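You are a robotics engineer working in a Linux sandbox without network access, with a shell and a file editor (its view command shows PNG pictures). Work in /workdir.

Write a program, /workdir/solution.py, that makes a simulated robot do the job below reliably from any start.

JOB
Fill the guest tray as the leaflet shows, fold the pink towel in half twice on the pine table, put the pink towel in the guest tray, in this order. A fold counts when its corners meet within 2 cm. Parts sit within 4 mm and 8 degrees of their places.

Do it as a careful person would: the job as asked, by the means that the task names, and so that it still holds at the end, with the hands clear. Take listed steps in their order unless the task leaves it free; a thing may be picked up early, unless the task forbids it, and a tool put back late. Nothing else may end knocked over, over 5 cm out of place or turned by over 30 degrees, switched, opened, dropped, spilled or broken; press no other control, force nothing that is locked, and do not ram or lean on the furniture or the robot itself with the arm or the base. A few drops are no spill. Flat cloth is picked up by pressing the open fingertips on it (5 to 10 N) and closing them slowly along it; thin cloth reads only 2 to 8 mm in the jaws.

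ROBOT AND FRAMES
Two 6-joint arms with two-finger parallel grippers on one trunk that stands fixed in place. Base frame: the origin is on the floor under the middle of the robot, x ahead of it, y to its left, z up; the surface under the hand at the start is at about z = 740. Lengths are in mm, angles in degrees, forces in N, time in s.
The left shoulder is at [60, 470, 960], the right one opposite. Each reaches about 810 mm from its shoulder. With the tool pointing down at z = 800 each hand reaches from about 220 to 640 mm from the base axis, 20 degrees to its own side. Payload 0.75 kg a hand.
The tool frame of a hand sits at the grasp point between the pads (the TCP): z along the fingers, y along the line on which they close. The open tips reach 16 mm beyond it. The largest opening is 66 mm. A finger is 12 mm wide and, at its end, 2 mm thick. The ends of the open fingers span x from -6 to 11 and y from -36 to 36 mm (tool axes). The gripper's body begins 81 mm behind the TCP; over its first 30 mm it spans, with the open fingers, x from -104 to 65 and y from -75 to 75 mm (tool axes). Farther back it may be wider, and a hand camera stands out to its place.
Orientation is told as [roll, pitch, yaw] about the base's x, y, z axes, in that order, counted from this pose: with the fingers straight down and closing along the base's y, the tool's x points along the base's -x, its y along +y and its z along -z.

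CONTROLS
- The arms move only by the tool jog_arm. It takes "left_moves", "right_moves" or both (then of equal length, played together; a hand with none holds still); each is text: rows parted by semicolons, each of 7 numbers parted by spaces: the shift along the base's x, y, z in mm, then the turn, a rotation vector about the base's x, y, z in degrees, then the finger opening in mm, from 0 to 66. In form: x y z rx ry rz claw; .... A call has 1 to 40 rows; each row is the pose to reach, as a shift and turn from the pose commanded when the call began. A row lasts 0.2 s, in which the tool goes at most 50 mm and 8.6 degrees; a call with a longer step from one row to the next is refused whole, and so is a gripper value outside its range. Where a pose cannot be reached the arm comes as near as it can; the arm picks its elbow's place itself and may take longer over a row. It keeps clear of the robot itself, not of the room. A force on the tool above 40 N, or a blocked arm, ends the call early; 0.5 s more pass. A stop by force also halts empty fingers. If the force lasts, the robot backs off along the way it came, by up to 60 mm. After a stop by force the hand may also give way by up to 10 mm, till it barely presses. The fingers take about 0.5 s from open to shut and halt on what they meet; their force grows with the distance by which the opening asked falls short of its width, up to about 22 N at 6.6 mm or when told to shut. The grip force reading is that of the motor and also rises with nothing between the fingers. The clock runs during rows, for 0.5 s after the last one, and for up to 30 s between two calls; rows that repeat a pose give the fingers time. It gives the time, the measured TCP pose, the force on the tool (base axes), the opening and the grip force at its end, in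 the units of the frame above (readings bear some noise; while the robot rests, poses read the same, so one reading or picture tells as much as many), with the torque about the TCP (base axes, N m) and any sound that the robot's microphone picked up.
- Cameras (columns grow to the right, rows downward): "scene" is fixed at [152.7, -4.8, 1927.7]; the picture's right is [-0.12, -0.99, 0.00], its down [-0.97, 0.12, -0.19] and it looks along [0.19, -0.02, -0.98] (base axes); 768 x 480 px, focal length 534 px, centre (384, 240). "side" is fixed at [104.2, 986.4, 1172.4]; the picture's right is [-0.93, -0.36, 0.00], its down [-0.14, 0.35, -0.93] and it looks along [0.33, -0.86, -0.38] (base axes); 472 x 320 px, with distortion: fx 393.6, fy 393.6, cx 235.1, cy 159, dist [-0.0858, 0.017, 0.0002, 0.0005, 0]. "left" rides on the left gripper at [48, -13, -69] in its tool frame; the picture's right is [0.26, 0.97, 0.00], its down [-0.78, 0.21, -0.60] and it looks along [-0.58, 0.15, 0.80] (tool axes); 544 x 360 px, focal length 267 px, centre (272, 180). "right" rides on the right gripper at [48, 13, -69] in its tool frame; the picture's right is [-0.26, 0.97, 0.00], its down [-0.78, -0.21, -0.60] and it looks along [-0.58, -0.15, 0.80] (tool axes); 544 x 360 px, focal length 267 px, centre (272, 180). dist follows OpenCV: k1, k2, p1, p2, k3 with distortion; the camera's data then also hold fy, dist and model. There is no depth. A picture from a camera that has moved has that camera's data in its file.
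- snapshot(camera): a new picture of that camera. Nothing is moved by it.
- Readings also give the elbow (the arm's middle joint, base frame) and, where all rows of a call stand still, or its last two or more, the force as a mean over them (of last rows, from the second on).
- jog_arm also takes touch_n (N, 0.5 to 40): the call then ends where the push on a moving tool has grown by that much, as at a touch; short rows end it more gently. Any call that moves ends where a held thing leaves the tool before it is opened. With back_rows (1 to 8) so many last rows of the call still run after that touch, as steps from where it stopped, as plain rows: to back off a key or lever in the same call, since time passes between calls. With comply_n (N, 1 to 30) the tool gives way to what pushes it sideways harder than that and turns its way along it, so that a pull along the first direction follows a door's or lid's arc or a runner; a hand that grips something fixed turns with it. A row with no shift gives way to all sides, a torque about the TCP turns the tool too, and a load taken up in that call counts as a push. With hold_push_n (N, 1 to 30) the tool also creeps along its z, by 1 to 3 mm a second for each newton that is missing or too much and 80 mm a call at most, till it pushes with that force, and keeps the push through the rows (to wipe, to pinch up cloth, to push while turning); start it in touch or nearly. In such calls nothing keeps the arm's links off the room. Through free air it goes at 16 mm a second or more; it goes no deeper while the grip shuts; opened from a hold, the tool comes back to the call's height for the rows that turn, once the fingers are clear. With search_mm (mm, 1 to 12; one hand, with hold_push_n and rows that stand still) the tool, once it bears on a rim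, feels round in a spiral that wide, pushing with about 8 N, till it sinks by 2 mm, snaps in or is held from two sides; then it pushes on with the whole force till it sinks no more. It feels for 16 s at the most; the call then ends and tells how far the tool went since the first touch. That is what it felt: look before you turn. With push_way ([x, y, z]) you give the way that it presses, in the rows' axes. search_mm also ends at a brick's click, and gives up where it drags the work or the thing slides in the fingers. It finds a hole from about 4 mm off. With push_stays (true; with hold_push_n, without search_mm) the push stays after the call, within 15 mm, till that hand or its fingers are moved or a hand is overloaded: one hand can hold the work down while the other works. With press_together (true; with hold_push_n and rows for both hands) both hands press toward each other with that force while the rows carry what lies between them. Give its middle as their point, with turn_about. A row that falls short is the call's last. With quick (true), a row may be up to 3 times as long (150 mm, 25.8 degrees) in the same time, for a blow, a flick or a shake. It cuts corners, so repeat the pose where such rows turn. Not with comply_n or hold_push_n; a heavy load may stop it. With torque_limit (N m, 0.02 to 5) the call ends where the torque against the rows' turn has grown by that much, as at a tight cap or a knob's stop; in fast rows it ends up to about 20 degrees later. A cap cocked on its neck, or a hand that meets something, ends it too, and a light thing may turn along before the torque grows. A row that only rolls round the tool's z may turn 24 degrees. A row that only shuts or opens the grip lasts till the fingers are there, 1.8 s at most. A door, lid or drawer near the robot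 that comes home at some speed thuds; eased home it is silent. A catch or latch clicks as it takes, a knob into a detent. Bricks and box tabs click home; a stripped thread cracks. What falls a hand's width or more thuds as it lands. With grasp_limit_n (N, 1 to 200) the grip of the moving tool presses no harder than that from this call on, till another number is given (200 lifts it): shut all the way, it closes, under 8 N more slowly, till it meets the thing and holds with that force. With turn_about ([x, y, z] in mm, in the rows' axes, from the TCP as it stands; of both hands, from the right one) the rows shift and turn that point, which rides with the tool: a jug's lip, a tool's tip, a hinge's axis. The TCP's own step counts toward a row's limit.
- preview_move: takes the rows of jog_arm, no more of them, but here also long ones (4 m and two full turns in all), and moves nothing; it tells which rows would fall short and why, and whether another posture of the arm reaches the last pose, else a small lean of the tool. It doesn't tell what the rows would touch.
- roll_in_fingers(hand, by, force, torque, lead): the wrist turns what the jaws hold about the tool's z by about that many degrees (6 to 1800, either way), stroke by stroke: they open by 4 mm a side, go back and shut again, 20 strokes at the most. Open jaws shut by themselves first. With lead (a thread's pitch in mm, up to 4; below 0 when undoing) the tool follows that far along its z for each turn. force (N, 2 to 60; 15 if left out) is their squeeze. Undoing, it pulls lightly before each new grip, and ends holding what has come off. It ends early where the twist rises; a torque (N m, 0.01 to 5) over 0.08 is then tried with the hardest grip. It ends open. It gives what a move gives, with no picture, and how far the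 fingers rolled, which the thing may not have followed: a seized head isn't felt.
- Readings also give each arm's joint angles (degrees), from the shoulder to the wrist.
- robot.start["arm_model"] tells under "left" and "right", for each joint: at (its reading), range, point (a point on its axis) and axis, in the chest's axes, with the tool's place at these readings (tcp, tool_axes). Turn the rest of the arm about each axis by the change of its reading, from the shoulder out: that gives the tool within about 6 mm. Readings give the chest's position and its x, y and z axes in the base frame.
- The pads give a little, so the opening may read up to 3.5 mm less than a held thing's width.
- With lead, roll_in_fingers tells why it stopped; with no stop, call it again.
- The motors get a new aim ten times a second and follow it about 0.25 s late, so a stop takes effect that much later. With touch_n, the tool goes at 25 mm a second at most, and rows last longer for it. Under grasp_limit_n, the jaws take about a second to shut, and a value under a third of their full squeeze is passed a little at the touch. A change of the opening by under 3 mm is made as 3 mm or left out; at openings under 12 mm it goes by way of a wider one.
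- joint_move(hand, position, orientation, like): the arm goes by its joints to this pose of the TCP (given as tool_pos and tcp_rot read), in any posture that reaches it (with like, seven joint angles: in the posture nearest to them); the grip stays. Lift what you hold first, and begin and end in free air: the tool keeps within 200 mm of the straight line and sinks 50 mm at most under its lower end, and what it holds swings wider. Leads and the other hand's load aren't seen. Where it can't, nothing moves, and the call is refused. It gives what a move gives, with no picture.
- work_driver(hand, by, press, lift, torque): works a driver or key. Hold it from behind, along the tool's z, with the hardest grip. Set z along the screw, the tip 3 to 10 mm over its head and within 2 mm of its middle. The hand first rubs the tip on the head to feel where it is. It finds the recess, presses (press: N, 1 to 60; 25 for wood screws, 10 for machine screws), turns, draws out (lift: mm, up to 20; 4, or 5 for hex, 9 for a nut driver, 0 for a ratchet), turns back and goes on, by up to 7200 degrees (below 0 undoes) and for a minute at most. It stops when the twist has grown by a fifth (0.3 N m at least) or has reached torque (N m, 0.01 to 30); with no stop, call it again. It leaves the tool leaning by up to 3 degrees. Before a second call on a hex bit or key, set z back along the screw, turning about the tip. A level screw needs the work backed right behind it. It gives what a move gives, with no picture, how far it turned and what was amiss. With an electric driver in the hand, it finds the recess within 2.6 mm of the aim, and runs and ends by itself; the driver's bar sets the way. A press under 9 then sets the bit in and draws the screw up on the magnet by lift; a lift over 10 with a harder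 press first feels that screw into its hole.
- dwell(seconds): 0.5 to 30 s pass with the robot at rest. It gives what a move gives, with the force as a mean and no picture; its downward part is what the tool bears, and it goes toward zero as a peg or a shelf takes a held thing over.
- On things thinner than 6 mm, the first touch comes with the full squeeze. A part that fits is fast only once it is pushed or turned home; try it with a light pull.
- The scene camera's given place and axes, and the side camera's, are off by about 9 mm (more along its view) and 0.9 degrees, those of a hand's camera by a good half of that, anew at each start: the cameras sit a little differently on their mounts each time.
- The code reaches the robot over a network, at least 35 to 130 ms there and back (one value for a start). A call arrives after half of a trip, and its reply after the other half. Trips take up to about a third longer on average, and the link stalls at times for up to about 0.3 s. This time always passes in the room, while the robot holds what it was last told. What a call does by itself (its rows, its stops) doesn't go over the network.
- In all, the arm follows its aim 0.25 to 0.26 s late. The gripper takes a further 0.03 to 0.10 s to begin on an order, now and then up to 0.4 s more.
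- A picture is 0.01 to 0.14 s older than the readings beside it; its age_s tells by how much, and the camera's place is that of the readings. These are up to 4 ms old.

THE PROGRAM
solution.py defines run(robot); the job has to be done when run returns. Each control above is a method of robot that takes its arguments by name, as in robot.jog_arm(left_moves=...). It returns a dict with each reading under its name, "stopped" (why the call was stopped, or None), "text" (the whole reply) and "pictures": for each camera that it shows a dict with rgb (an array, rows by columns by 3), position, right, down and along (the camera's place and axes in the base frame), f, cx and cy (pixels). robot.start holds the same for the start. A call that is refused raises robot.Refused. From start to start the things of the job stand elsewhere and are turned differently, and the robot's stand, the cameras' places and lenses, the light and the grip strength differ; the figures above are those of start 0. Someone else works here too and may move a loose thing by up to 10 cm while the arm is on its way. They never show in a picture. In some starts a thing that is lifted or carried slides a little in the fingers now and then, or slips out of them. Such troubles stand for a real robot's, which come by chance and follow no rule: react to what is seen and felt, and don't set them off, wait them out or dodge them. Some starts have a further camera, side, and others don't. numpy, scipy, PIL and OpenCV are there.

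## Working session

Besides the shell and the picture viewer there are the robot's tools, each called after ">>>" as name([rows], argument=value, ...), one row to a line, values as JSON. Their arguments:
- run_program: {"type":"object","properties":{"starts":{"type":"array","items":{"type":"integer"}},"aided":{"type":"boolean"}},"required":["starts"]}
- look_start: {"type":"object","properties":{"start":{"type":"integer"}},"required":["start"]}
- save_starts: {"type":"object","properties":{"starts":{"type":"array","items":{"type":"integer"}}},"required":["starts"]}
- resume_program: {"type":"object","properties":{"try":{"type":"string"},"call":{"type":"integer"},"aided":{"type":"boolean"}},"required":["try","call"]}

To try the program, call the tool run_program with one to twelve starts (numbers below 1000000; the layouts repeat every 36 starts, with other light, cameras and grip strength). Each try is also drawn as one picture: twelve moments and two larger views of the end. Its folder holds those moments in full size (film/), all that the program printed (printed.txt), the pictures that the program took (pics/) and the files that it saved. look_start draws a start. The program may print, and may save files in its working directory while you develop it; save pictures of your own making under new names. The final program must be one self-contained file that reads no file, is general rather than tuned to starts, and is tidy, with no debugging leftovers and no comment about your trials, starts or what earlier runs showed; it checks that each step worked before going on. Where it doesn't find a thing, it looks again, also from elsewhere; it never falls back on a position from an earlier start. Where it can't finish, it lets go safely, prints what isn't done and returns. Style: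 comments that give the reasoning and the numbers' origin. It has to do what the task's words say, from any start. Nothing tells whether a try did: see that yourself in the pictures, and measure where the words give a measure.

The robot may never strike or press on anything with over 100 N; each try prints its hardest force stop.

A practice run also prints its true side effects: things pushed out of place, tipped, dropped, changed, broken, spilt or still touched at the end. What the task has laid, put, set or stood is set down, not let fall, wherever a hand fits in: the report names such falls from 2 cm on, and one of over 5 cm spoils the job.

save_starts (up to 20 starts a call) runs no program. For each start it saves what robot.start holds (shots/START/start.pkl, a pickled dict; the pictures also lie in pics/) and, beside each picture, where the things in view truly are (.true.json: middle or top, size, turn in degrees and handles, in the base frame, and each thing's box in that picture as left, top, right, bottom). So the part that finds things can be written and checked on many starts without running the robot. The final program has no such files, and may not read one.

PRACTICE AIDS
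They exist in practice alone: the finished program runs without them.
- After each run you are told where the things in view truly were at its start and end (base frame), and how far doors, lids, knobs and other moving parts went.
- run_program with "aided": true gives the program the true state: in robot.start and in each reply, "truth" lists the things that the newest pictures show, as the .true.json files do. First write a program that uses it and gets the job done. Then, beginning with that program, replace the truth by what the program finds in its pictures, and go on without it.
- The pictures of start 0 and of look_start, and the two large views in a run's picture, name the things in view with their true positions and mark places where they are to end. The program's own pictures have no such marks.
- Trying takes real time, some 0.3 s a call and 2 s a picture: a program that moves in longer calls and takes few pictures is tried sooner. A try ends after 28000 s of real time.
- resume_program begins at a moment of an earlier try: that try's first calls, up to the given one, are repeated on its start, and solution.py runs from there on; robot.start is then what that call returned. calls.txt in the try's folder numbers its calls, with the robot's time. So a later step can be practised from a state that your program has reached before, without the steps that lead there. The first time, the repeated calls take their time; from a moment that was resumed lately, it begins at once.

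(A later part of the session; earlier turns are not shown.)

```bash
cd /workdir; cat src/70_towel.py
```

```text
# --------------------------------------------------------------------------
# Spreading, folding and stowing the towel
# --------------------------------------------------------------------------

TIPS = np.array([2.5, 0.0, TIP])         # the middle between the fingertips, in tool axes
# The towel is strung out along this x, from where it hangs to where the left hand ends.
STRING_X, HANG_Y, STRING_END = 390.0, -10.0, 480.0
# How far inside a tip or an edge the inner finger pins the cloth. Less slips out.
STRIP_DEPTH, EDGE_DEPTH, TIP_DEPTH = 30.0, 38.0, 40.0
# How far along an edge from its corner one layer is held, and the strip and the
# packet. These are held near enough to their middle to hang straight.
BESIDE, ASIDE = 20.0, 55.0
# The pinch of the packet, told for one corner of the outer fingertip: how far inside the edge and how high it
# is, the opening, and the tool's lean, tilt and yaw. An edge clings to the tip that pushes it, and pushed along
# the table it would crumple. So the tip goes the way of a page being turned, toward the waiting inner finger.
PAGE_PUSH = [(depth, 1, OPEN, 24, 0, 8) for depth in (-20, -20, -20, -20, -20, -13, -6, 0, 5, 9, 9)]
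# The lowest layer lies only on the very end of the tip. Tilting about the one corner puts the other 6 mm over it.
PAGE_TURN = [(11, 10, 60, 20, 0, 10), (14, 20, 55, 15, 0, 12), (19, 28, 50, 12, 3, 14), (25, 32, 45, 10, 10, 16),
             (29, 33, 42, 10, 18, 16), (31, 34, 40, 10, 26, 16), (32, 34, 38, 10, 35, 14), (32, 34, 35, 10, 35, 7),
             (32, 34, 30, 10, 35, 0), (33, 34, 22, 10, 35, 0), *((34, 34, opening, 10, 35, 0) for opening in (14, 5, 0, 0))]
PAGE_BACK = [(*row, 10, 35, 0) for row in ((33, 35, 10), (30, 35, 22), (24, 33, 36), (15, 28, 48), (7, 24, 56))]
HANG_LEAN = 28
MEET = 20.0                              # the job's measure for a fold
V=dict(land1=31,span=12,aside=55,depth=30,h2=18,brush=22,rim=3,thick=9.7)


def tips(hand):
    return hand.place + hand.axes @ TIPS


def over(spot, axes, height, opening=0.0):
    """The pose with the fingertips round a spot, the lower one so high over the table."""
    lowest = (np.vstack([finger_section(side, opening, 0) for side in (-1, 1)]) @ axes[2]).min()
    return at_height(spot - axes @ TIPS, TABLE_Z + height - lowest), axes


def leant(axes, inward, lean):
    """These tool axes, with the fingers pointing so much more inward."""
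    return rot_vec(lean * np.cross(inward, UP)) @ axes


def page_pose(edge, inward, row):
    """The pose for a row of the packet's pinch, at an edge that lies so."""
    depth, height, opening, lean, tilt, yaw = row
    axes = rot_z(yaw) @ leant(tool_axes(heading(inward) - 90, tilt, 180), inward, lean)
    corner = edge + depth * inward + 5 * np.cross(inward, UP) + (height + 0.7) * UP
    return corner - axes @ finger_section(1, opening, 0)[2], axes, opening


def page_held(edge, inward, further, higher, lean=HANG_LEAN):
    """The pose that holds the packet's end so much further in and higher up than it was pinched."""
    depth, height, opening, _, tilt, yaw = PAGE_TURN[-1]
    return page_pose(edge, inward, (depth + further, height + higher, opening, lean, tilt, yaw))


class Spoilt(Failed):
    """A fold has come out badly, and only spreading the towel again helps."""


class Stance:
    """Where a hand holds cloth, with the jaws closing along `inward`. The fingers
    point that way by one of the `leans`, the first if possible. With flip = -1
    the cloth has been turned over, so that the fingers have changed sides."""

    def __init__(self, spot, inward, leans, flip=1, opening=0.0, height=0.0):
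        self.spot, self.inward, self.leans, self.flip = spot, inward, leans, flip
        self.opening, self.height = opening, height

    def axes(self, way, tilt, lean):
        return leant(tool_axes(heading(self.inward) + 90 * way * self.flip, tilt), self.inward, lean)


class Folder:
    """The towel begins as a heap, in which no corner can be told. But the lowest
    point of a hanging cloth is a corner, and the lowest point when it hangs by
    a corner is the opposite one. From those two it is spread, then folded."""

    def __init__(self, table):
        self.table, self.rig, self.world = table, table.rig, table.world
        self.folds = 0                       # 3 once it has been laid in the tray
        self.centre = None                   # of the towel, as last seen lying
        # The folds cover three corners: the two at the strip's right end, and the upper one at its left end,
        # which is kept as its distance from the lower one along the end.
        self.lowest, self.second, self.skew = None, None, 0.0
        self.rounds = self.mishaps = 0       # the latter counts failed rounds in a row

    @property
    def home(self):
        """Where the near right corner is to lie: within both hands' reach, and clear of the tray."""
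        return np.array([320.0, max(-8, self.table.tray.corners()[:, 1].max() + 80), TABLE_Z])

    # ---- holding cloth

    def strain(self, hand, pose, opening, heights):
        """How hard a pose is on the wrist; infinite if it is out of reach or something is in the way."""
        # The robot keeps its hands off its own platform, which ends at x = 250.
        if not (hand.can_reach(*pose) and hand.can_reach(*raised(pose, 40))) or (pose[0] - 60 * pose[1][:, 2])[0] < 256:
            return np.inf
        if self.table.clearance(gripper_points(hand, opening), raised(pose, 1), heights) < 0:
            return np.inf
        q = hand.joints(*pose) - hand.zero
        return 0.03 * abs(q[5]) + 0.5 * np.maximum([abs(q[5]) - 145, 50 - q[2], 25 - q[4], abs(q[3]) - 80], 0).sum()

    def choose(self, hand, *stances):
        """The cheapest tool axes for one hold through these stances, and their cost. A tilt
        about the closing line gains reach; it is the same in all, or the cloth would be wrung."""
        heights, best = self.table.heights(heap=0), (np.inf, None)
        for tilt, way in sorted(itertools.product(range(-44, 45, 4), (1, -1)), key=lambda pair: abs(pair[0])):
            cost, chosen = abs(tilt), []
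            for stance in stances:
                if cost < best[0]:
                    options = [(abs(lean - stance.leans[0]), stance.axes(way, tilt, lean)) for lean in stance.leans]
                    more, axes = min(((more + self.strain(hand, over(stance.spot, axes, stance.height, stance.opening),
                                                          stance.opening, heights), axes) for more, axes in options),
                                     key=lambda pair: pair[0])
                    cost, chosen = cost + more, chosen + [axes]
            if cost < best[0]:
                best = (cost, chosen)
        return best

    def plan(self, hand, *stances):
        cost, chosen = self.choose(hand, *stances)
        if cost == np.inf:
            raise Failed("the towel lies out of the %s hand's reach" % hand.name)
        log('  plan',hand.name,'cost %.0f'%cost,[(round(np.degrees(np.arcsin(a[:,2]@s.inward))),np.int32(hand.joints(*over(s.spot,a,0))).tolist()) for a,s in zip(chosen,stances)])
        return chosen

    def pinch(self, holds, depth, opening, force=7.0, under=0.0):
        """The inner finger pins the cloth so deep inside an edge, while the outer one
        sweeps over the table and lifts the edge against it. Each hand's hold is
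        the edge, the way inward, and the tool's axes. Layers so thick `under` it are left lying."""
        rig = self.rig
        rows = {hand: [(*over(edge + (depth - abs(axes[:, 1] @ inward) * width / 2) * inward, axes, 1 + under, width), width)
                       for width in np.linspace(opening, 0, 9)] for hand, (edge, inward, axes) in holds.items()}
        self.table.travel({hand: (*raised(poses[0], 45), poses[0][2]) for hand, poses in rows.items()}, 20)
        for hand, poses in rows.items():
            rig.approach(hand, raised(poses[0], 3))
        # Five rows give the push time to find the table, whose height is known to 3 mm.
        rig.play({hand: poses[:1] * 4 + poses + poses[-1:] for hand, poses in rows.items()}, False,
                 hold_push_n=force, push_way=[0, 0, -1])
        rig.expect({})
        if any(hand.opening for hand in rows):
            rig.grip({hand: 0 for hand in rows}, 3)
        log('  closed',[(h.width,round((tips(h)-e)@u),round(tips(h)[2]-740)) for h,(e,u,s) in holds.items()])
        for hand in rows:
            rig.jump(hand, *raised(hand.pose(), 30))
        self.check(*rows)

    def check(self, *hands):
        """One layer reads 2.2 mm or more in the jaws."""
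        if self.rig.stopped:
            raise Failed(self.rig.stopped)
        for hand in hands:
            if hand.width < 1.0:
                raise Failed("the %s hand has lost the towel" % hand.name)

    def haul(self, paths, step=28.0):
        self.rig.move(paths, step, free=False)
        self.check(*paths)
        self.rig.expect({hand: path[-1] for hand, path in paths.items()})

    def release(self, outward, brush=22):
        """The pinch in reverse: the inner finger stays, and the cloth unrolls after the outer one."""
        self.rig.play({hand: [(at_height(hand.place + way * opening / 2, hand.place[2] + abs(hand.axes[2, 1]) * opening / 2),
                               hand.axes, opening) for opening in (11, 22, 33, 44)] for hand, way in outward.items()}, False)
        # On its way out, the inner finger brushes down a flap that has stayed upright.
        self.rig.move({hand: [(hand.place + brush * way + 2 * UP, hand.axes), (hand.place + (brush + 8) * way + 60 * UP, hand.axes)]
                       for hand, way in outward.items()}, 15, free=False)

    def inspect(self, goals):
        """Measure each hand's corner from close by, with the wrist as it will be at work. Returns the views."""
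        self.table.travel({hand: (*self.table.look_pose(hand, corner.place + 30 * corner.inward, axes, 190), OPEN)
                           for hand, (corner, axes) in goals.items()}, 20)
        views = {hand: self.world.look(hand.name) for hand in goals}
        for hand, (corner, _) in goals.items():
            was=corner.place
            corner.fit(views[hand], 20)
            n=corner.fit(views[hand], 8)
            log('  inspect',hand.name,n,corner.place-was,cerr(corner))
            if n < (1 if self.mishaps else 2):
                raise Failed("a corner of the towel is not where it was")
        return views

    def stack(self, hand, corner, axes=DOWN):
        """The corners that show in a stack of them, the top one first."""
        return corner.layers(self.inspect({hand: (corner, axes)})[hand])

    def demand(self, corners, within):
        """Make sure that these corners meet. If they do not, the towel is to be spread out anew."""
        seen(self,corners)
        if gap(corners) > within:
            raise Spoilt("its corners lie %.0f mm apart" % gap(corners))

    # ---- spreading

    def take_tip(self, hand, shape, ways, under=0.0):
        """Pinch the outline's farthest point in the first of these ways that the hand
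        can reach. Returns whether there was one."""
        for way in ways:
            tip, inward = shape.tip(toward(way))
            cost, chosen = self.choose(hand, Stance(tip + 10 * inward, inward, (5, 10, 15, 20), opening=56))
            if cost < np.inf:
                log('  take',hand.name,tip,heading(inward),'cost %.0f'%cost)
                self.pinch({hand: (tip, inward, chosen[0])}, TIP_DEPTH, 56, under=under)
                return True
        return False

    def take_ridge(self, hand, shape):
        """Press both fingers on the cloth, well inside its outline, and shut them evenly.
        A sweep from the edge would drag the tray along. Returns whether a place was in reach."""
        inside = CELL * ndimage.distance_transform_edt(self.table.towel & (self.table.heights(heap=0, margin=20) < TABLE_Z + BOARD_Z))
        for least, turn in itertools.product((0.9, 0.5), 50 * self.rounds + np.arange(0, 180, 45)):
            spots = GROUND[inside > least * inside.max()]
            for spot in spots[np.argsort(np.linalg.norm(spots - hand.shoulder, axis=1))[:1]]:
                cost, chosen = self.choose(hand, Stance(spot, toward(turn), (0,), opening=OPEN, height=BOARD_Z + 2))
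                if cost < np.inf:
                    log('  ridge',spot,turn)
                    pose = over(spot, chosen[0], HEAP_HEIGHT, OPEN)
                    self.table.travel({hand: (*pose, OPEN)}, 20)
                    # The push finds the cloth at 16 mm/s or more, which takes up to 20 rows.
                    self.rig.play({hand: [(*pose, opening) for opening in [OPEN] * 21 + [*np.linspace(OPEN, 0, 12)]]}, False,
                                  hold_push_n=8, push_way=[0, 0, -1])
                    self.rig.jump(hand, *raised(hand.pose(), 30))
                    self.check(hand)
                    return True
        return False

    def fetch(self, shape):
        """What lies on the tray, or out of the left hand's reach, the right one brings to the middle of the table."""
        right = self.rig.right
        if not (not self.on_tray(shape) and self.take_tip(right, shape, range(90, 450, 45))
                or self.take_ridge(right, shape) or self.take_tip(right, shape, range(90, 450, 45))):
            raise Failed("the towel lies out of reach")
        # It is lifted clear of the bottles before it goes sideways.
        self.haul({right: [raised(right.pose(), 200), over(right.place, tool_axes(right.bearing(right.place), 25), 480)]})
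        self.put_down(right, np.array([STRING_X, 110, TABLE_Z]))

    def on_tray(self, shape):
        inside = (shape.outline - self.table.tray.place) @ self.table.tray.pose()[1]
        return (np.abs(inside[:, :2]) < TRAY_HALF - 20).all(1).any()

    def put_down(self, hand, spot):
        axes = tool_axes(hand.bearing(spot), 30)
        self.rig.move({hand: [over(spot, axes, height) for height in (max(tips(hand)[2] - TABLE_Z, 50), 50)]}, 28, free=False)
        self.rig.grip({hand: 40}, 2)
        self.rig.move({hand: [raised(hand.pose(), 70)]}, 20)

    def string_out(self):
        """Let the towel hang from the left hand, and lay it down as a rope along y."""
        left = self.rig.left
        top, end = np.array([STRING_X, HANG_Y, TABLE_Z + DIAGONAL + 35]), np.array([STRING_X, STRING_END, TABLE_Z + 25])
        hanging, upright = tool_axes(left.bearing(top), 20), tool_axes(0)
        self.haul({left: [raised(left.pose(), 150), (top, hanging)]}, 35)
        self.rig.robot.dwell(seconds=1)
        self.haul({left: [(top - 25 * UP, hanging), (top + 330 * LEFT - 400 * UP, upright), (end, upright)]})

    def take_diagonal(self, shape):
        """Get two opposite corners into the hands. Returns how much cloth is between them."""
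        left, right = self.rig.hands
        # After a failed round it lies along y. Taken by its ends again, it would keep the same tangle.
< truncated lines 263-337 >
...edge, inward = apex.beside(0, BESIDE + 2)
        end = Stance(self.home + [200, LENGTH / 2 + taker.side * (LENGTH / 2 - 21), 0], level([-1, -taker.side, 0]), (6, 12, 0), -1, height=25)
        taking, laying = self.plan(taker, Stance(edge + 10 * inward, inward, (4, 8, 12), opening=56), end)
        self.haul({taker: [over(tips(taker), taker.axes, 12)]})
        self.release({taker: taker.side * LEFT})
        self.pinch({taker: (edge, inward, taking)}, TIP_DEPTH, 56)
        self.lay_out({taker: laying, keeper: keeper.axes}, LENGTH - 60, (510, 70), (520, 25))
        self.release({taker: -end.inward, keeper: keeper.side * LEFT})

    # ---- folding

    def home_corners(self):
        """The two near corners as they are meant to lie."""
        return {self.rig.right: Corner(self.home, [LEFT, AHEAD], LAYER),
                self.rig.left: Corner(self.home + LENGTH * LEFT, [AHEAD, -LEFT], LAYER)}

    @staticmethod
    def near_edge(hand, corner):
        """Where a hand holds the near edge beside its corner, and the way into the cloth there."""
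        return corner.beside(0 if hand.side < 0 else 1, BESIDE)

    def landing(self, hand, corner):
        """Where a hand lets go of a corner, so that it falls on this one."""
        edge, inward = self.near_edge(hand, corner)
        return Stance(edge + V['land1'] * inward + (V['span'] / 2 * hand.side - 10) * LEFT, inward, (-15, -10), height=16)

    def first_stances(self, hand, corner):
        edge, inward = self.near_edge(hand, corner)
        return Stance(edge + 14 * inward, inward, (5, 9), opening=48), self.landing(hand, self.home_corners()[hand])

    def first_fold(self, held):
        """Pick the towel up by the corners of a long edge, lay half of it down, and bring
        those corners back onto the other two. That makes a strip along y."""
        rig = self.rig
        plans = {hand: self.plan(hand, *self.first_stances(hand, corner)) for hand, corner in held.items()}
        seen = {hand: corner.place for hand, corner in held.items()}
        self.inspect({hand: (corner, plans[hand][0]) for hand, corner in held.items()})
        self.pinch({hand: (*self.near_edge(hand, corner), plans[hand][0]) for hand, corner in held.items()}, EDGE_DEPTH, 48)
        axes, span = {hand: plans[hand][1] for hand in rig.hands}, norm(tips(rig.left) - tips(rig.right)) - 10
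        for _ in range(3):
            self.lay_out(axes, span, (495, 100))
            shape, lower = Shape(self.world.look("scene")), self.home_corners()
            ok=[shape.has(corner, 45) or shape.hides(corner) for corner in lower.values()]
            show(self.table,'half %s %s'%(ok,[(c.place,round(c.gap),cerr(c)) for c in lower.values()]))
            if all(ok) and self.long_edge(lower):
                break
        else:
            raise Failed("the towel does not hang flat")
        for hand in rig.hands:    # the scene camera errs here as it did at the corners now held
            lower[hand].place = lower[hand].place + held[hand].place - seen[hand]
        # The hands stop short, where the lower corners still show, since those may have been dragged.
        self.haul({hand: [over(self.landing(hand, corner).spot + short * AHEAD, axes[hand], height)
                          for short, height in ((90, 92), (60, 66), (35, 38))] for hand, corner in lower.items()}, 20)
        for hand, corner in lower.items():
            was=corner.place
            n=corner.fit(self.world.look(hand.name), 16, (44, 80) if hand is rig.left else (80, 44))
            log('  hover',hand.name,n,corner.place-was,cerr(corner))
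        ends = {hand: self.landing(hand, corner) for hand, corner in lower.items()}
        self.haul({hand: [over(end.spot, axes[hand], end.height + more) for more in (10, 0)] for hand, end in ends.items()}, 12)
        log('  landed',[(np.round(h.place-over(e.spot,axes[h],e.height)[0],1).tolist(),h.width) for h,e in ends.items()]); show(self.table,'landed')
        self.release({hand: -end.inward for hand, end in ends.items()})
        self.lowest = lower[rig.right]

    def turn_over(self, hand, goal):
        """Swing the held end of the strip through an arch, a little lower than half the strip is long."""
        start, path = tips(hand), []
        for t in np.linspace(0, 1, 15)[1:]:
            done = (1 - np.cos(np.pi * t)) / 4 + t / 2
            path.append(over(start + done * (goal[0] + goal[1] @ TIPS - start), hand.between(hand.pose(), goal, done)[1],
                             150 * np.sin(np.pi * t) + 20 + 16 * t))
        self.rig.play({hand: path}, False)
        self.check(hand)

    def second_fold(self, corners):
        """The left end goes onto the right one. Only the left hand reaches both."""
        left, right = self.rig.hands
        self.second = self.stack(right, corners[0])[0]
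        self.demand([self.lowest.place, self.second], MEET)
        self.table.park(right)

        def stances(middle):
            # The inner layer has the shorter way round the fold and comes out 15 mm longer. Each end gets half of that.
            (edge, inward), (along, back) = corners[3].beside(0, V['aside']), self.lowest.edges[::-1]
            return (Stance(edge + 10 * inward, inward, (14,), opening=44),
                    Stance(middle + (V['aside'] - 4 - self.skew / 2) * along + (V['depth'] - 13) * back, back, (15, 10, 5, 0, -5, -10), -1, height=V['h2']))

        taking, laying = self.plan(left, *stances(corners[0].place))
        middle = self.stack(left, corners[0], laying).mean(0)
        ends = self.stack(left, corners[3], taking)
        self.skew = (ends[0] - ends[3]) @ corners[3].edges[0]
        self.demand(ends, MEET)
        source, target = stances(middle)
        taking, laying = self.plan(left, source, target)
        self.pinch({left: (*corners[3].beside(0, V['aside']), taking)}, V['depth'], V['depth'] + 14, 5)
        self.turn_over(left, over(target.spot, laying, 0))
        self.haul({left: [over(target.spot, laying, target.height)]}, 8)
        log('  landed',left.place-over(target.spot,laying,target.height)[0],left.width)
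        self.release({left: -target.inward}, V['brush'])

    # ---- stowing

    def open_end(self):
        """Where the packet is taken, and the way into it, turned as far as the wrist needs."""
        edge, heights = self.lowest.place + ASIDE * self.lowest.edges[1] - V['rim'] * LEFT, self.table.heights(heap=0)
        for angle in min(heading(self.lowest.edges[0]), 95) - np.arange(0, 16, 3):
            poses = [page_pose(edge, toward(angle), row) for row in (PAGE_PUSH[0], PAGE_TURN[1])]
            if all(self.strain(self.rig.right, pose[:2], pose[2], heights) < np.inf for pose in poses):
                return edge, toward(angle)
        raise Spoilt("it lies out of the right hand's reach")

    def take_packet(self):
        """Get all four layers of the open end between the right hand's fingers, and let the packet hang."""
        rig, right = self.rig, self.rig.right
        edge, inward = self.open_end()
        push = [page_pose(edge, inward, row) for row in PAGE_PUSH]
        self.table.travel({right: (*raised(push[0], 45), OPEN)}, 20)
        rig.approach(right, raised(push[0], 3))
        # The tip has to meet the lowest layer, 6 mm thick, so it is pressed on the table.
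        rig.play({right: push}, False, hold_push_n=3, push_way=[0, 0, -1])
        edge = edge + (right.place[2] - push[-1][0][2] + 1) * UP
        log('  pushed rim %.0f dz %.1f'%(rim(edge,inward),edge[2]-740))
        rig.play({right: [page_pose(edge, inward, row) for row in PAGE_TURN]}, False)
        stage(self,'closed')
        self.check(right)
        self.haul({right: [page_held(edge, inward, 25, 56, 14)]}, 20)
        # With the end lifted, the table shows where it lay, unless a layer has stayed there.
        view = self.world.look("right")
        below = [edge + depth * inward + aside * np.cross(inward, UP) + LAYER * UP for depth in (25, 30, 35) for aside in range(-20, 6, 5)]
        stayed = sample(view.likeness("pink"), view.project(below)).mean()
        log('  lifted',right.width,'stayed %.2f'%stayed,'MISS'*bool(missed()),stack())
        # Four layers read 8 to 9 mm, and more if one is doubled back.
        if stayed > 0.35 or right.width > V['thick']:
            self.haul({right: [page_held(edge, inward, 0, 0, 10)]}, 12)
            self.turn_down(edge, inward)
            raise Spoilt("its layers did not come evenly between the fingers")
        self.haul({right: [page_held(edge, inward, 100, 228)]}, 22)

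    def turn_down(self, edge, inward):
        """Let the held end fall back after the outer finger, and draw the hand off."""
        right = self.rig.right
        self.rig.play({right: [page_pose(edge, inward, row) for row in PAGE_BACK]}, False)
        self.rig.move({right: [(right.place - back * inward + up * UP, right.axes) for back, up in ((18, 6), (30, 60))]}, 12, free=False)

    def lay_packet(self, edge, inward):
        """Lay the hanging packet down briskly, fold first, so that its open end comes to lie at this edge."""
        right = self.rig.right
        self.haul({right: [page_held(edge, inward, 165, 223)]}, 22)
        self.rig.robot.dwell(seconds=1)
        stage(self,'hang')
        self.rig.play({right: [page_held(edge, inward, *row) for row in ((120, 163), (75, 118), (45, 83), (25, 58))]}, False, quick=True)
        log('  quick',right.width)
        self.haul({right: [page_held(edge, inward, 5, 20, 16), page_held(edge, inward, 0, 0, 10)]}, 20)
        stage(self,'laid')
        self.turn_down(edge, inward)

    def stow(self, corner):
        """Take the packet by its open end, which locks the corners together, and lay it along the bay."""
        shown = self.stack(self.rig.right, corner)
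        third = shown[0] + self.skew * corner.edges[1] - 6 * corner.edges[0]
        self.demand([self.lowest.place, self.second, third, *shown], MEET - 3)
        self.take_packet()
        place, axes = self.table.tray.pose()
        # The end falls 8 mm beyond its aim.
        self.lay_packet(place + axes @ (TOWEL_BAY[0] + [8 - LENGTH / 4, WIDTH / 4 + 2 - ASIDE, 1]), level(axes[:, 0]))

    # ---- judging, and the next step

    @staticmethod
    def long_edge(corners):
        one, other = corners.values()
        return bool(one and other) and abs(norm(one.place - other.place) - LENGTH) < 28

    @staticmethod
    def measures(shape, corners, length, width):
        """Whether the towel lies as a rectangle of this size along y and x, with all four corners."""
        if None in corners:
            return False
        sides = [norm(corners[k].place - corners[k - 1].place) for k in range(4)]
        log('  sides',np.int32(sides),'area %.2f'%(shape.area/length/width))
        return (max(abs(sides[0] - length), abs(sides[2] - length) - 15, abs(sides[1] - width), abs(sides[3] - width)) < 22
                and 0.93 < shape.area / (length * width) < 1.2)

    def check_stowed(self, shape):
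        """It has to lie within the bay's walls, with its corners together."""
        place, axes = self.table.tray.pose()
        inside = ((shape.outline - place) @ axes - TOWEL_BAY[0])[:, :2]
        log('  inside',inside.min(0),inside.max(0),'area %.2f'%(shape.area / (LENGTH * WIDTH / 4)))
        if (np.abs(inside) > TOWEL_BAY[1] + 12).any() or not 0.9 < shape.area / (LENGTH * WIDTH / 4) < 1.4:
            raise Spoilt("it does not lie flat in the tray")
        near = inside[(inside @ [-1, 1]).argmax()]
        corner = Corner(place + axes @ (TOWEL_BAY[0] + [*near, 0]), [level(axes[:, 0]), level(-axes[:, 1])], 4 * LAYER)
        self.demand(self.stack(self.rig.right, corner, tool_axes(heading(axes[:, 0]))), MEET)

    def step(self, shape):
        """Do what comes next for the towel as it lies. Returns whether the work is done."""
        left, right = self.rig.hands
        corners = shape.corners(LAYER * 2 ** min(self.folds, 2))
        show(self.table,'STEP folds %d area %.2f %s'%(self.folds,shape.area/LENGTH/WIDTH,[c and round(c.gap) for c in corners]))
        if self.mishaps > 2:                 # as it lies, it is no use trying again
            corners = [None] * 4
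        near = {right: corners[0], left: corners[3]}
        if self.folds == 3 and self.mishaps <= 2:
            self.check_stowed(shape)
            return True
        if self.folds == 2 and self.measures(shape, corners, LENGTH / 2 + 8, WIDTH / 2 + 8):
            checkpoint('fold2_%d'%self.rounds,self)
            self.stow(corners[0])
            self.folds = 3
        elif self.folds == 1 and self.measures(shape, corners, LENGTH, WIDTH / 2 + 4):
            checkpoint('fold1_%d'%self.rounds,self)
            self.second_fold(corners)
            self.folds = 2
        elif (shape.area > 0.7 * LENGTH * WIDTH and self.long_edge(near)
              and all(self.choose(hand, *self.first_stances(hand, corner))[0] < np.inf for hand, corner in near.items())):
            checkpoint('flat_%d'%self.rounds,self)
            self.folds = 0
            self.first_fold(near)
            self.folds = 1
        else:
            self.spread(shape)
        return False

    def recover(self):
        """After a mishap: lay down what is still held."""
        for hand in self.rig.hands:
            if hand.opening == 0 and hand.width < 1.0:
                self.rig.grip({hand: 40})
                self.rig.move({hand: [raised(hand.pose(), 50)]}, 20)
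        holding = [hand for hand in self.rig.hands if hand.opening == 0]
        for hand in holding:
            high = tips(hand)[2] > TABLE_Z + 70
            if high:
                self.put_down(hand, np.array([STRING_X + 30, 150 + 130 * hand.side, TABLE_Z]))
            else:
                self.rig.move({hand: [over(tips(hand), hand.axes, 8)]}, 10, free=False)
                self.release({hand: level(self.centre - tips(hand)) * -1})

    def find(self):
        """The towel's shape as the scene camera shows it, or else a hand's."""
        view = self.table.overview()
        self.table.follow(view, self.table.tray)
        for view in itertools.chain([view], self.table.tour()):
            with contextlib.suppress(Failed):
                return Shape(view)
        raise Failed("the towel is not to be seen")

    def work(self):
        trouble = "it does not come to lie as it should"
        for self.rounds in range(60):
            shape = self.find()
            self.centre = shape.outline.mean(0)
            try:
                if self.step(shape):
                    return
                self.mishaps = 0
            except Failed as failure:
                trouble, self.mishaps = str(failure), 3 if isinstance(failure, Spoilt) else (self.mishaps + 1) % 4
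                log('FAILED',trouble)
                with contextlib.suppress(Failed):
                    self.recover()
        raise Failed("the towel is not %s: %s" % ("folded" if self.folds < 2 else "in the tray", trouble))
```

```bash
cd /workdir; sed -n 258,340p src/70_towel.py; cat src/80_run.py; cat dev/exp32.py; cat dev/show.py; cat dev/hooks.py
```

```text
    def take_diagonal(self, shape):
        """Get two opposite corners into the hands. Returns how much cloth is between them."""
        left, right = self.rig.hands
        # After a failed round it lies along y. Taken by its ends again, it would keep the same tangle.
        first = 180 + (35, -20, 0, 20, -35)[self.rounds % 5] if self.rounds else 125
        # Folded, it is taken by its top corner alone.
        folded, self.folds = self.folds, 0
        first, under = {1: (135, LAYER), 2: (225, 3 * LAYER)}.get(folded, (first, 0))
        if self.on_tray(shape) or not self.take_tip(left, shape, first + np.arange(0, 360, 30), under):
            self.fetch(shape)
            raise Failed("the towel had to be fetched")
        for _ in range(4):
            self.string_out()
            shape = Shape(self.world.look("scene"))
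            length = norm((shape.tip(-LEFT)[0] - tips(left))[:2])
            show(self.table,'strung %.0f'%length)
            if length > DIAGONAL - TIP_DEPTH - 25:
                if not self.take_tip(right, shape, [-90]):
                    break
                return length - TIP_DEPTH
            self.release({left: LEFT})
            if not self.take_tip(left, shape, [-90]):
                break
        raise Failed("no two opposite corners of the towel were found")

    def pair(self, axes, x, height, span):
        """A pose for each hand, so far apart along y, over the towel's place."""
        middle = self.home[1] + LENGTH / 2
        return {hand: over(np.array([x, middle + hand.side * span / 2, 0]), axes[hand], height) for hand in self.rig.hands}

    def haul_pair(self, axes, *legs):
        poses = [self.pair(axes, *leg) for leg in legs]
        self.haul({hand: [pose[hand] for pose in poses] for hand in self.rig.hands})

    def swing_pair(self, axes, *rows):
        poses = [self.pair(axes, *row) for row in rows]
        self.rig.play({hand: [pose[hand] for pose in poses] for hand in self.rig.hands}, False, quick=True)
        self.check(*self.rig.hands)

    def lay_out(self, axes, span, *legs):
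        """Let the towel hang between the hands, just clear of the table, then sweep it away from the
        robot and go on through these (x, height). At 325 mm/s the lower edge trails; slowly, it tucks under."""
        if tips(self.rig.left)[2] < TABLE_Z + 200:
            self.haul_pair(axes, (410, 200, span - 20))
        self.haul_pair(axes, (340, 335, span - 15), (260, 330, span), (255, 290, span))
        self.rig.robot.dwell(seconds=1)
        self.swing_pair(axes, *((x, height, span) for x, height in ((320, 245), (385, 200), (440, 165), (475, 142), (495, 130))))
        self.haul_pair(axes, *((x, height, span) for x, height in legs))

    def lay_triangles(self, span):
        """Laid down by its diagonal, the towel is two triangles, one partly on the other. Returns
        the upper one's apex, and the hand whose corner shares a short edge with that."""
        rig, (left, right) = self.rig, self.rig.hands
        axes = {left: tool_axes(0, 5), right: tool_axes(0, 20)}
        for slack in (90, 200):
            # Slack and a shake let both triangles drop; taut, they would stay rolled up.
            self.haul_pair(axes, (420, 250, span - 110), (410, 380 + slack / 3, span - slack))
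            self.swing_pair(axes, *((410 + x, 380 + slack / 3 + z, span - slack) for x, z in ([(60, -40)] * 2 + [(-50, 30)] * 2) * 2 + [(0, 0)]))
            self.lay_out(axes, span - 10, (515, 80), (530, 35))
            shape = Shape(self.world.look("scene"))
            apexes = {hand: shape.tip(toward(180 - 35 * hand.side))[0] for hand in rig.hands}
            show(self.table,'triangle')
            for hand in shape.uppermost(apexes):
                edges = np.array([at_height(tips(other), TABLE_Z) - apexes[hand] for other in (self.partner(hand), hand)])
                apex = Corner(apexes[hand], unit(edges), LAYER)
                ok=shape.has(apex,20)
                log('  apex',hand.name,np.int32(np.linalg.norm(edges, axis=1)),ok,round(apex.gap),cerr(apex))
                if ok and (np.abs(np.linalg.norm(edges, axis=1) - [LENGTH - 45, WIDTH - 50]) < [60, 100]).all():
                    return apex, hand
        raise Failed("the towel has not opened")

    def partner(self, hand):
        return self.rig.right if hand is self.rig.left else self.rig.left

    def spread(self, shape):
        """Get a long edge into the hands, and lay the towel out by it."""
        apex, taker = self.lay_triangles(self.take_diagonal(shape))
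        keeper = self.partner(taker)
        edge, inward = apex.beside(0, BESIDE + 2)
        end = Stance(self.home + [200, LENGTH / 2 + taker.side * (LENGTH / 2 - 21), 0], level([-1, -taker.side, 0]), (6, 12, 0), -1, height=25)
        taking, laying = self.plan(taker, Stance(edge + 10 * inward, inward, (4, 8, 12), opening=56), end)
        self.haul({taker: [over(tips(taker), taker.axes, 12)]})


# --------------------------------------------------------------------------
# The job
# --------------------------------------------------------------------------

def run(robot):
    table = Table(robot)
    filler, folder = Filler(table), Folder(table)
    nothing = "the tray is not filled, and the towel is neither folded nor in the tray"
    # The last step only looks, unless the towel has disturbed a part.
    for step, worker, undone in ((table.survey, filler, nothing), (filler.fill, filler, nothing),
                                 (folder.work, folder, "the towel does not lie folded in the tray"),
                                 (filler.fill, filler, "a part has left its place in the tray")):
        try:
            step()
        except Failed as failure:
            with contextlib.suppress(Failed):
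                worker.recover()
                table.park()
            print("Not done: %s (%s)." % (undone, failure))
            return
    print("Done: the tray is filled, and the folded towel lies in it.")
@guarded
def run(robot):
    F=restore(robot,'/workdir/runs/047_start29/ck_packet.pkl'); T=F.table; T.side=False
    sh=Shape(T.overview()); c=corners_(); c=c[np.argsort(c[:,2])]; stack(True)
    F.lowest=Corner(at_height(c[0],740),[LEFT,AHEAD],6); F.second=at_height(c[1],740); F.skew=0; F.folds=2; F.mishaps=0; F.centre=sh.outline.mean(0)
    global MEET; MEET=40
    F.step(sh); film(T,'right','scene')
    F.step(F.find()); show(T,'DONE')
    F.mishaps=3
    try: F.step(F.find())
    except Failed as e: log('FAILED',e); F.recover()
    F.find()
def corners_(): return np.array(TRUTH['pink towel']['own_corners']) if 'pink towel' in TRUTH else None
def cerr(corner):
    c=corners_()
    if c is None: return ''
    d=corner.place-c; d=d[np.linalg.norm(d[:,:2],axis=1)<35]
    return 'err %s'%np.int32(d.round()).tolist()
def show(T,n):
    if 'pink towel' in TRUTH and not n.startswith(('STEP','strung','tri')): film(T,'scene')
    c=corners_(); t=''
    if c is not None:
        D=np.linalg.norm((c[:,None]-c)[...,:2],axis=2); o=np.argsort(c[:,2]+1e3*(c[:,1]>c[:,1].min()+120)); c=c[o]
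        t='open %.2f '%TRUTH['pink towel']['lies_open']
        if D.max()<70: t+='stack %s %s max %.0f'%(np.int32(c[0]).tolist(),np.int32(c[1:]-c[0]).tolist(),D.max())
        elif np.sort(D,1)[:,1].max()<60: t+='pairs %s %s'%(np.int32(c[1]-c[0]).tolist(),np.int32(c[3]-c[2]).tolist())
        else: t+=str(np.int32(c).tolist())
    log(n,'t%.0f'%T.rig.time,t,[h.width for h in T.rig.hands])
i_=lambda v:np.int32(np.round(v)).tolist()
ORDER=[]
def stack(fresh=False):
    c=corners_()
    if c is None: return ''
    if fresh or not ORDER: ORDER[:]=np.argsort(c[:,2])
    c=c[ORDER]; return '%s %s max %.0f'%(i_(c[0]-[0,0,740]),i_(c[1:]-c[0]),np.linalg.norm((c[:,None]-c)[...,:2],axis=2).max())
def spread_(): c=corners_(); return np.linalg.norm((c[:,None]-c)[...,:2],axis=2).max()
def rim(edge,inward):
    c=corners_()
    return 99 if c is None else (c[c[:,2].argmin()]-edge)@inward-3
def stage(F,name,cam='scene'):
    if corners_() is not None: film(F.table,cam)
    log('  '+name,F.rig.right.width,'SHORT'*F.rig.short,stack())
def missed(): return corners_() is not None and corners_()[:,2].min()<762
def endlook(F,p,inward):
    if corners_() is None: return
    T=F.table; H=F.rig.right
    T.travel({H:(*T.look_pose(H,p+15*(inward+np.cross(inward,UP)),tool_axes(heading(inward)-35,10),170),OPEN)},20); stage(F,'end','right')
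def seen(F,pts):
    c=corners_(); pts=np.array(pts); t=''
    if c is not None:
        c=c[np.linalg.norm((c-pts[0])[:,:2],axis=1)<80]; c=c[np.argsort(c[:,2])]
        t='true %.0f %s'%(gap(c[:,:2]) if len(c)>1 else 99,str(i_((c-pts[0])[:,:2])).replace(' ',''))
    log('  SEEN%d %.0f %s'%(F.folds,gap(pts),str(i_((pts[1:]-pts[0])[:,:2])).replace(' ','')),t)

# ---- dev hooks
import pickle, time, traceback, os
np.set_printoptions(linewidth=200,suppress=True,precision=1)
_log=open(os.environ.get('LOGFILE','log.txt'),'w')
def log(*a): print(*a,file=_log,flush=True)
def truth(r,name='pink towel'):
    for t in r.get('truth',[]):
        if t['name']==name and 'top' not in t: return t
class _Rec(list):
    f=None
    def append(s,e):
        if 'LOGFILE' not in os.environ:
            s.f=s.f or open('log.pkl','wb'); pickle.dump(e,s.f); s.f.flush()
        list.append(s,None)
REC=_Rec(); TRUTH={}; CALLS=[]
class Recorder:
    def __init__(s,robot): s.r=robot; s.start=robot.start; s.Refused=robot.Refused; CALLS.append(('start',{},robot.start))
    def __getattr__(s,n):
        def f(**k):
            r=getattr(s.r,n)(**k); CALLS.append((n,k,{a:b for a,b in r.items() if a!='pictures'}))
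            for t in r.get('truth') or []:
                if 'top' not in t: TRUTH[t['name']]=t
            if r.get('stopped'): log('STOP',r['stopped'])
            return r
        return f
def _rec_look(self,name):
    r=self.rig.robot.snapshot(camera=name); h=self.cameras[name].holder
    REC.append(dict(cam=name,pic=r['pictures'][name],q=h and h.q.copy(),width=h and h.width,truth=r.get('truth'),time=getattr(self.rig,'time',0)))
    log('LOOK',len(REC)-1,name,'t=%.1f'%getattr(self.rig,'time',0),'call',len(CALLS)-1)
    return self.take_in(name,r['pictures'][name])
World.look=_rec_look
def err(t):
    T=TRUTH.get(t.name)
    if T is None or t.local is None: return ''
    p,A=t.pose(); c=p+A[:,2]*t.solid[:,2].max()/2
    return 'err %s%s tilt %.1f/%s'%(c-T['centre'],' yaw %.1f'%wrap(t.yaw-T['yaw']-90,180) if 'soap' in t.name or 'tray' in t.name else '',np.degrees(np.arccos(min(1,A[2,2]))),T.get('tilt'))
_fit=World.fit; ONFIT=[]
def _log_fit(self,view,thing,*a,**k):
    self.last=None; ok=_fit(self,view,thing,*a,**k); L=self.last
    if L: log('   fit',thing.name,ok,'%d/%d/%d chi %.1f sd %.2f'%(L['good'].sum(),L['shown'].sum(),len(L['good']),L['chi'],L['misfit'][L['good']].std() if L['good'].any() else 9),err(thing) if ok else '')
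    for f in ONFIT: f(self,view,thing,ok,L)
    return ok
World.fit=_log_fit
def guarded(main):
    def run(robot):
        try: main(Recorder(robot))
        except Failed as e: print('FAILED',e); log('FAILED',e)
        except SystemError: pass
        except Exception as e: log(traceback.format_exc()); print('CRASH',repr(e)[:200])
        finally:
            if 'LOGFILE' not in os.environ: pickle.dump(CALLS,open('calls.pkl','wb'))
    return run
# checkpoints for resume_program
class _P(pickle.Pickler):
    def persistent_id(s,o):
        if isinstance(o,Recorder): return ('robot','')
        if isinstance(o,type) and globals().get(o.__name__) is o and o.__module__==Table.__module__: return ('class',o.__name__)
class _U(pickle.Unpickler):
    def persistent_load(s,p): return s.robot if p[0]=='robot' else globals()[p[1]]
BASE=[0]
def checkpoint(name,obj):
    n=BASE[0]+len(CALLS)-1; log('CHECKPOINT',name,'call',n,'t',obj.rig.time)
    if 'LOGFILE' not in os.environ:
        with open('ck_%s.pkl'%name,'wb') as f: _P(f).dump((n,obj))
def restore(robot,path):
    u=_U(open(path,'rb')); u.robot=robot; n,obj=u.load(); BASE[0]=n; return obj
def film(T,*cams):
    for c in cams:
        if c=='side' and not getattr(T,'side',True): continue
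        try: r=T.rig.robot.snapshot(camera=c)
        except T.rig.robot.Refused: T.side=False; continue
        h=T.world.cameras[c].holder if c!='side' else None
        REC.append(dict(cam=c,pic=r['pictures'][c],q=h and h.q.copy(),width=h and h.width,truth=r.get('truth'),time=T.rig.time))
    t=TRUTH.get('pink towel'); L,R=T.rig.hands
    log('FILM',len(REC)-1,'t%.0f'%T.rig.time,t and (np.int32(t['own_corners']).tolist(),t['lies_open']),'L',L.place.round(),L.width,'R',R.place.round(),R.width)
    return t and np.array(t['own_corners'])
```

```bash
cd /workdir; cat src/60_cloth.py; cat runs/079_start29/log.txt | cut -c1-260 | tail -50
```

```text
# --------------------------------------------------------------------------
# The towel in pictures
# --------------------------------------------------------------------------

LENGTH, WIDTH, LAYER = 432.0, 272.0, 6.0     # of the towel, measured lying flat
DIAGONAL = np.hypot(LENGTH, WIDTH)
AHEAD, LEFT = np.eye(3)[:2]


def level(v):
    return unit(np.asarray(v) * [1, 1, 0])


class Corner:
    """A corner of cloth that lies so thick, and the ways that its two edges run."""

    def __init__(self, place, edges, thickness):
        self.place, self.edges, self.thickness = place, np.array(edges), thickness

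    @property
    def inward(self):
        return unit(self.edges.sum(0))

    def beside(self, edge, distance):
        """The point so far along one of its edges, and the way into the cloth there."""
        along, other = self.edges[edge], self.edges[1 - edge]
        return self.place + distance * along, unit(other - along * (along @ other))

    def edge_offsets(self, view, points, outward, reach):
        """How far outside each point the pink ends, and whether that is clear to see."""
        line = np.arange(-reach - 6, reach + 6.1, 0.5)
        # An edge shows its foot to an eye outside it, and else its top.
        height = 1 if (view.pose()[0] - self.place) @ outward > 0 else self.thickness
        uv = view.project(points[:, None] + line[:, None] * outward + height * UP)
        pink = sample(view.likeness("pink"), uv)
        # The thin shadow along an edge is as dark as the robot, but not as wide.
        thin = 5 if view.hand else 2
        robot = grown(~grown(~grown(view.likeness("robot"), 1), thin), thin)
        bare = (1 - pink) * (sample(np.float32(robot), uv) < 0.5)
        pink, bare = (ndimage.uniform_filter1d(v * view.within(uv, 0), 10) for v in (pink, bare))
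        fall = pink[:, :-10] * bare[:, 10:]
        weight = np.maximum(fall - 0.7 * fall.max(1, keepdims=True), 1e-9)
        return weight @ line[5:-5] / weight.sum(1), fall.max(1) > 0.4

    def fit(self, view, reach, lengths=(90, 90)):
        """Fit a line to so much of each edge, and move to where they cross. A curled
        tip is thus taken as if it lay flat. Returns how many edges were found."""
        lines, count = [], 0
        for edge, other, length in zip(self.edges, self.edges[::-1], lengths):
            outward = unit(edge * (edge @ other) - other)
            along = np.arange(10, length + 1, 2.0)
            offsets, found = self.edge_offsets(view, self.place + along[:, None] * edge, outward, reach)
            terms, line = np.stack([np.ones(len(along)), along], 1), np.zeros(2)
            if found.sum() >= 8:
                line[0] = np.median(offsets[found])
                for noise in (6, 4, 2, 1.5, 1.5):
                    weights = found / (1 + ((offsets - terms @ line) / noise) ** 2)
                    # A short piece tells little of the slope, so that is drawn toward the old one.
                    line = np.linalg.solve(terms.T @ (weights[:, None] * terms) + np.diag([0, 400]), terms.T @ (weights * offsets))
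                good = (found & (np.abs(offsets - terms @ line) < 2.5)).sum() >= max(8, 0.6 * found.sum())
                line, count = line * good, count + good
            lines.append((self.place + line[0] * outward, unit(edge + line[1] * outward)))
        (a, u), (b, v) = lines
        self.place, self.edges = a + u * np.cross(b - a, v)[2] / np.cross(u, v)[2], np.array([u, v])
        return count

    def layers(self, view):
        """The corners that show from above a stack: the top layer's first, then those of the outline."""
        line = np.arange(-15, 55, 0.5)
        grid = self.place + line[:, None, None] * self.edges[0] + line[:, None] * self.edges[1]
        uv = view.project(grid + self.thickness * UP)
        shade, pink = sample(np.log(view.planes[1]), uv), sample(view.likeness("pink"), uv) > 0.5
        # The top layer ends at a step of shade, which is sharper than a shadow and twice as steep as the pile's grain.
        fine, coarse = (ndimage.gaussian_gradient_magnitude(shade, blur) for blur in (1.5, 5))
        patches = blobs(~grown(~pink | (fine - coarse > 0.011), 3))
        if not patches:
            raise Failed("a corner of the towel is not where it was")
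        top, cloth = grown(max(patches, key=lambda patch: patch[-50:, -50:].sum()), 6), grown(blobs(~grown(~pink, 3))[0], 3)
        return np.array([at_height(view.hit(uv[mask][(grid[mask] @ ([share, 1 - share] @ self.edges)).argmin()],
                                            self.place[2] + height * self.thickness), self.place[2])
                         for mask, share, height in ((top, 0.5, 1), (cloth, 0.3, 0.6), (cloth, 0.5, 0.6), (cloth, 0.7, 0.6))])


def gap(points):
    """The greatest distance between any two."""
    return max(norm(a - b) for a, b in itertools.combinations(points, 2))


class Shape:
    """The towel's outline in a picture of the scene camera, as points on the table."""

    def __init__(self, view):
        self.view = view
        pink = np.uint8(cv2.resize(view.likeness("pink"), None, fx=3, fy=3) > 0.5)
        pink = cv2.morphologyEx(pink, cv2.MORPH_OPEN, np.ones((7, 7)))
        outlines = [view.hit((contour[:, 0] - 1) / 3, TABLE_Z + LAYER / 2) * [1, 1, 0] + TABLE_Z * UP
                    for contour in cv2.findContours(pink, cv2.RETR_EXTERNAL, cv2.CHAIN_APPROX_NONE)[0]]
        areas = [cv2.contourArea(np.float32(points[:, :2])) * (150 < points[:, 0].mean() < 950) for points in outlines]
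        if max(areas, default=0) < 4000:
            raise Failed("the towel is not to be seen")
        self.outline, self.area = outlines[np.argmax(areas)], max(areas)

    def tip(self, way):
        """The outline's farthest point in a direction, and the way into the cloth from there."""
        reach = self.outline @ way
        k = reach.argmax()
        points = np.roll(self.outline, -k, axis=0)
        beyond = np.nonzero(np.linalg.norm(points - points[0], axis=1) > 45)[0]
        chord = level(points[beyond[0]] - points[beyond[-1]])
        inward = np.cross(UP, chord)
        inward *= -np.sign(inward @ way)
        near = np.vstack([points[:beyond[0]], points[beyond[-1]:]])
        depth = near @ inward
        return near[depth < depth.min() + 3].mean(0), inward

    def seam(self, start, way):
        """How plainly the edge of one layer on another runs on from here, about that way."""
        shade, plainest = np.log(self.view.planes[1]), 0.0
        for turn in range(-20, 21, 2):
            line = start + 1.5 * LAYER * UP + np.arange(16, 86, 2)[:, None, None] * (rot_z(turn) @ way)
            profile = np.median(sample(shade, self.view.project(line + np.arange(-12, 13)[:, None] * (rot_z(turn + 90) @ way))), axis=0)
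            plainest = max(plainest, np.abs(profile[4:-4] - (profile[:-8] + profile[8:]) / 2).max())
        return plainest

    def uppermost(self, apexes):
        """Of two overlapping triangles, the upper one's edge runs on from the notch
        between their apexes. Returns the keys of those that may be on top."""
        ends = np.array(list(apexes.values()))
        i, j = sorted(np.linalg.norm(self.outline - end, axis=1).argmin() for end in ends)
        arc = self.outline[i:j + 1] if j - i < len(self.outline) / 2 else np.vstack([self.outline[j:], self.outline[:i]])
        depths = np.abs(np.cross(arc - ends[0], unit(ends[1] - ends[0]))[:, 2])
        if not 100 < norm(ends[1] - ends[0]) < 300 or depths.max() < 10:
            return list(apexes)
        notch = arc[depths.argmax()]
        log('  seams',[round(1000*self.seam(notch, unit(notch - a))) for a in apexes.values()])
        return [max(apexes, key=lambda key: self.seam(notch, unit(notch - apexes[key])))]

    def has(self, corner, reach=30):
        """Fit a corner that is known to within `reach`, and tell whether the cloth fills it."""
        corner.fit(self.view, reach)
        fitted = corner.fit(self.view, 12) == 2 and abs(corner.edges[0] @ corner.edges[1]) < 0.4
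        # Blur and curl round a corner off by up to 10 mm; a dog-ear takes more.
        corner.gap = np.linalg.norm(self.outline - corner.place, axis=1).min()
        return fitted and np.linalg.norm(self.outline - corner.place, axis=1).min() < 13

    def hides(self, corner):
        """Whether an arm is in the way of seeing this corner."""
        around = corner.place + np.array([15 * toward(angle) for angle in range(0, 360, 30)])
        return sample(self.view.likeness("robot"), self.view.project(around)).mean() > 0.25

    def corners(self, thickness):
        """The corners of the rectangle round it, each fitted to its own edges: near right,
        far right, far left and near left. One that the cloth does not fill is None."""
        box = cv2.boxPoints(cv2.minAreaRect(np.float32(self.outline[:, :2])))
        box = np.array([at_height(p, TABLE_Z) for p in sorted(box, key=lambda p: heading(p - box.mean(0)))])
        corners = [Corner(box[k], [unit(box[j] - box[k]) for j in (k - 1, (k + 1) % 4)], thickness) for k in range(4)]
        return [corner if self.has(corner) else None for corner in corners]
LOOK 0 scene t=753.6 call 1
STEP folds 2 area 0.27 [7, 4, 3, 5] t754 open 0.27 stack [323, 0, 743] [[-7, -2, 5], [1, -8, 13], [8, 2, 21]] max 16 [43.6, 43.6]
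  sides [225 137 212 139] area 0.98
CHECKPOINT fold2_1 call 476 t 753.6
LOOK 1 right t=758.9 call 3
  inspect right 2 [ 2.2 -0.9  0. ] err [[-6, -12, -3], [1, -10, -8], [-7, -4, -16], [-14, -14, -24]]
  SEEN2 16 [[-7,-2],[7,-6],[7,0],[-9,-3],[-9,-3],[3,-12]] true 16 [[0,0],[-7,-2],[1,-8],[8,2]]
  pushed rim 1 dz 1.4
FILM 2 t774 ([[321, 22, 772], [316, 22, 784], [329, 32, 807], [332, 37, 811]], 0.24) L [ 228.  633. 1021.] 43.6 R [364.  34. 786.] 8.5
  closed 8.5  [321, 22, 32] [[-5, 0, 12], [8, 10, 35], [11, 15, 39]] max 22
LOOK 3 right t=775.7 call 10
  lifted 8.5 stayed 0.00  [324, 40, 83] [[-5, 0, 11], [8, 10, 34], [11, 14, 38]] max 21
FILM 4 t784 ([[521, -267, 986], [520, -263, 994], [525, -275, 1023], [530, -281, 1030]], 0.1) L [ 228.  633. 1021.] 43.6 R [ 538. -313. 1004.] 8.2
  hang 8.2  [521, -267, 246] [[-1, 4, 8], [4, -8, 37], [9, -14, 44]] max 21
  quick 8.2
FILM 5 t788 ([[350, -277, 761], [353, -273, 768], [368, -276, 807], [377, -281, 814]], 0.22) L [ 228.  633. 1021.] 43.6 R [ 376. -314.  788.] 7.9
  laid 7.9  [350, -277, 21] [[3, 4, 7], [18, 1, 46], [27, -4, 53]] max 27
FILM 7 t792 ([[372, -264, 749], [370, -260, 757], [348, -274, 767], [345, -277, 773]], 0.25) L [ 228.  633. 1021.] 43.6 R [ 348. -308.  839.] 55.9
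LOOK 8 scene t=797.3 call 24
   fit guest tray True 60/61/206 chi 0.1 sd 0.24 err [ 0.2 -2.8 -0. ] yaw -0.1 tilt 0.2/0
STEP folds 3 area 0.26 [5, 4, 3, None] t797 open 0.25 stack [372, -264, 749] [[-2, 4, 8], [-24, -10, 18], [-27, -13, 24]] max 30 [43.6, 55.9]
  inside [-96.3 -84.8] [125.   82.6] area 1.03
LOOK 9 right t=800.8 call 26
  inspect right 2 [ 1.8 25.3  0. ] err [[-21, -3, -4], [-19, -7, -12], [3, 7, -22], [6, 10, -28]]
  SEEN3 29 [[23,18],[4,3],[2,1]] true 30 [[26,16],[24,20],[2,6],[-1,3]]
FILM 10 t801 ([[372, -264, 749], [370, -260, 757], [348, -274, 767], [345, -277, 773]], 0.25) L [ 228.  633. 1020.] 43.6 R [ 353. -313.  845.] 65.8
DONE t801 open 0.25 stack [372, -264, 749] [[-2, 4, 8], [-24, -10, 18], [-27, -13, 24]] max 30 [43.6, 65.8]
LOOK 11 scene t=804.0 call 29
   fit guest tray True 60/61/206 chi 0.1 sd 0.24 err [ 0.2 -2.8 -0. ] yaw -0.1 tilt 0.2/0
STEP folds 3 area 0.26 [5, 5, 3, None] t804 open 0.25 stack [372, -264, 749] [[-2, 4, 8], [-24, -10, 18], [-27, -13, 24]] max 30 [43.6, 65.8]
  ridge [ 444. -348.  740.] 50
STOP stopped in row 26 (right hand): the held thing left the tool; the commanded pose is now the measured one
FAILED the right hand has lost the towel
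LOOK 12 scene t=826.0 call 37
   fit guest tray True 60/61/206 chi 0.1 sd 0.26 err [ 0.2 -2.8 -0. ] yaw -0.1 tilt 0.2/0
```

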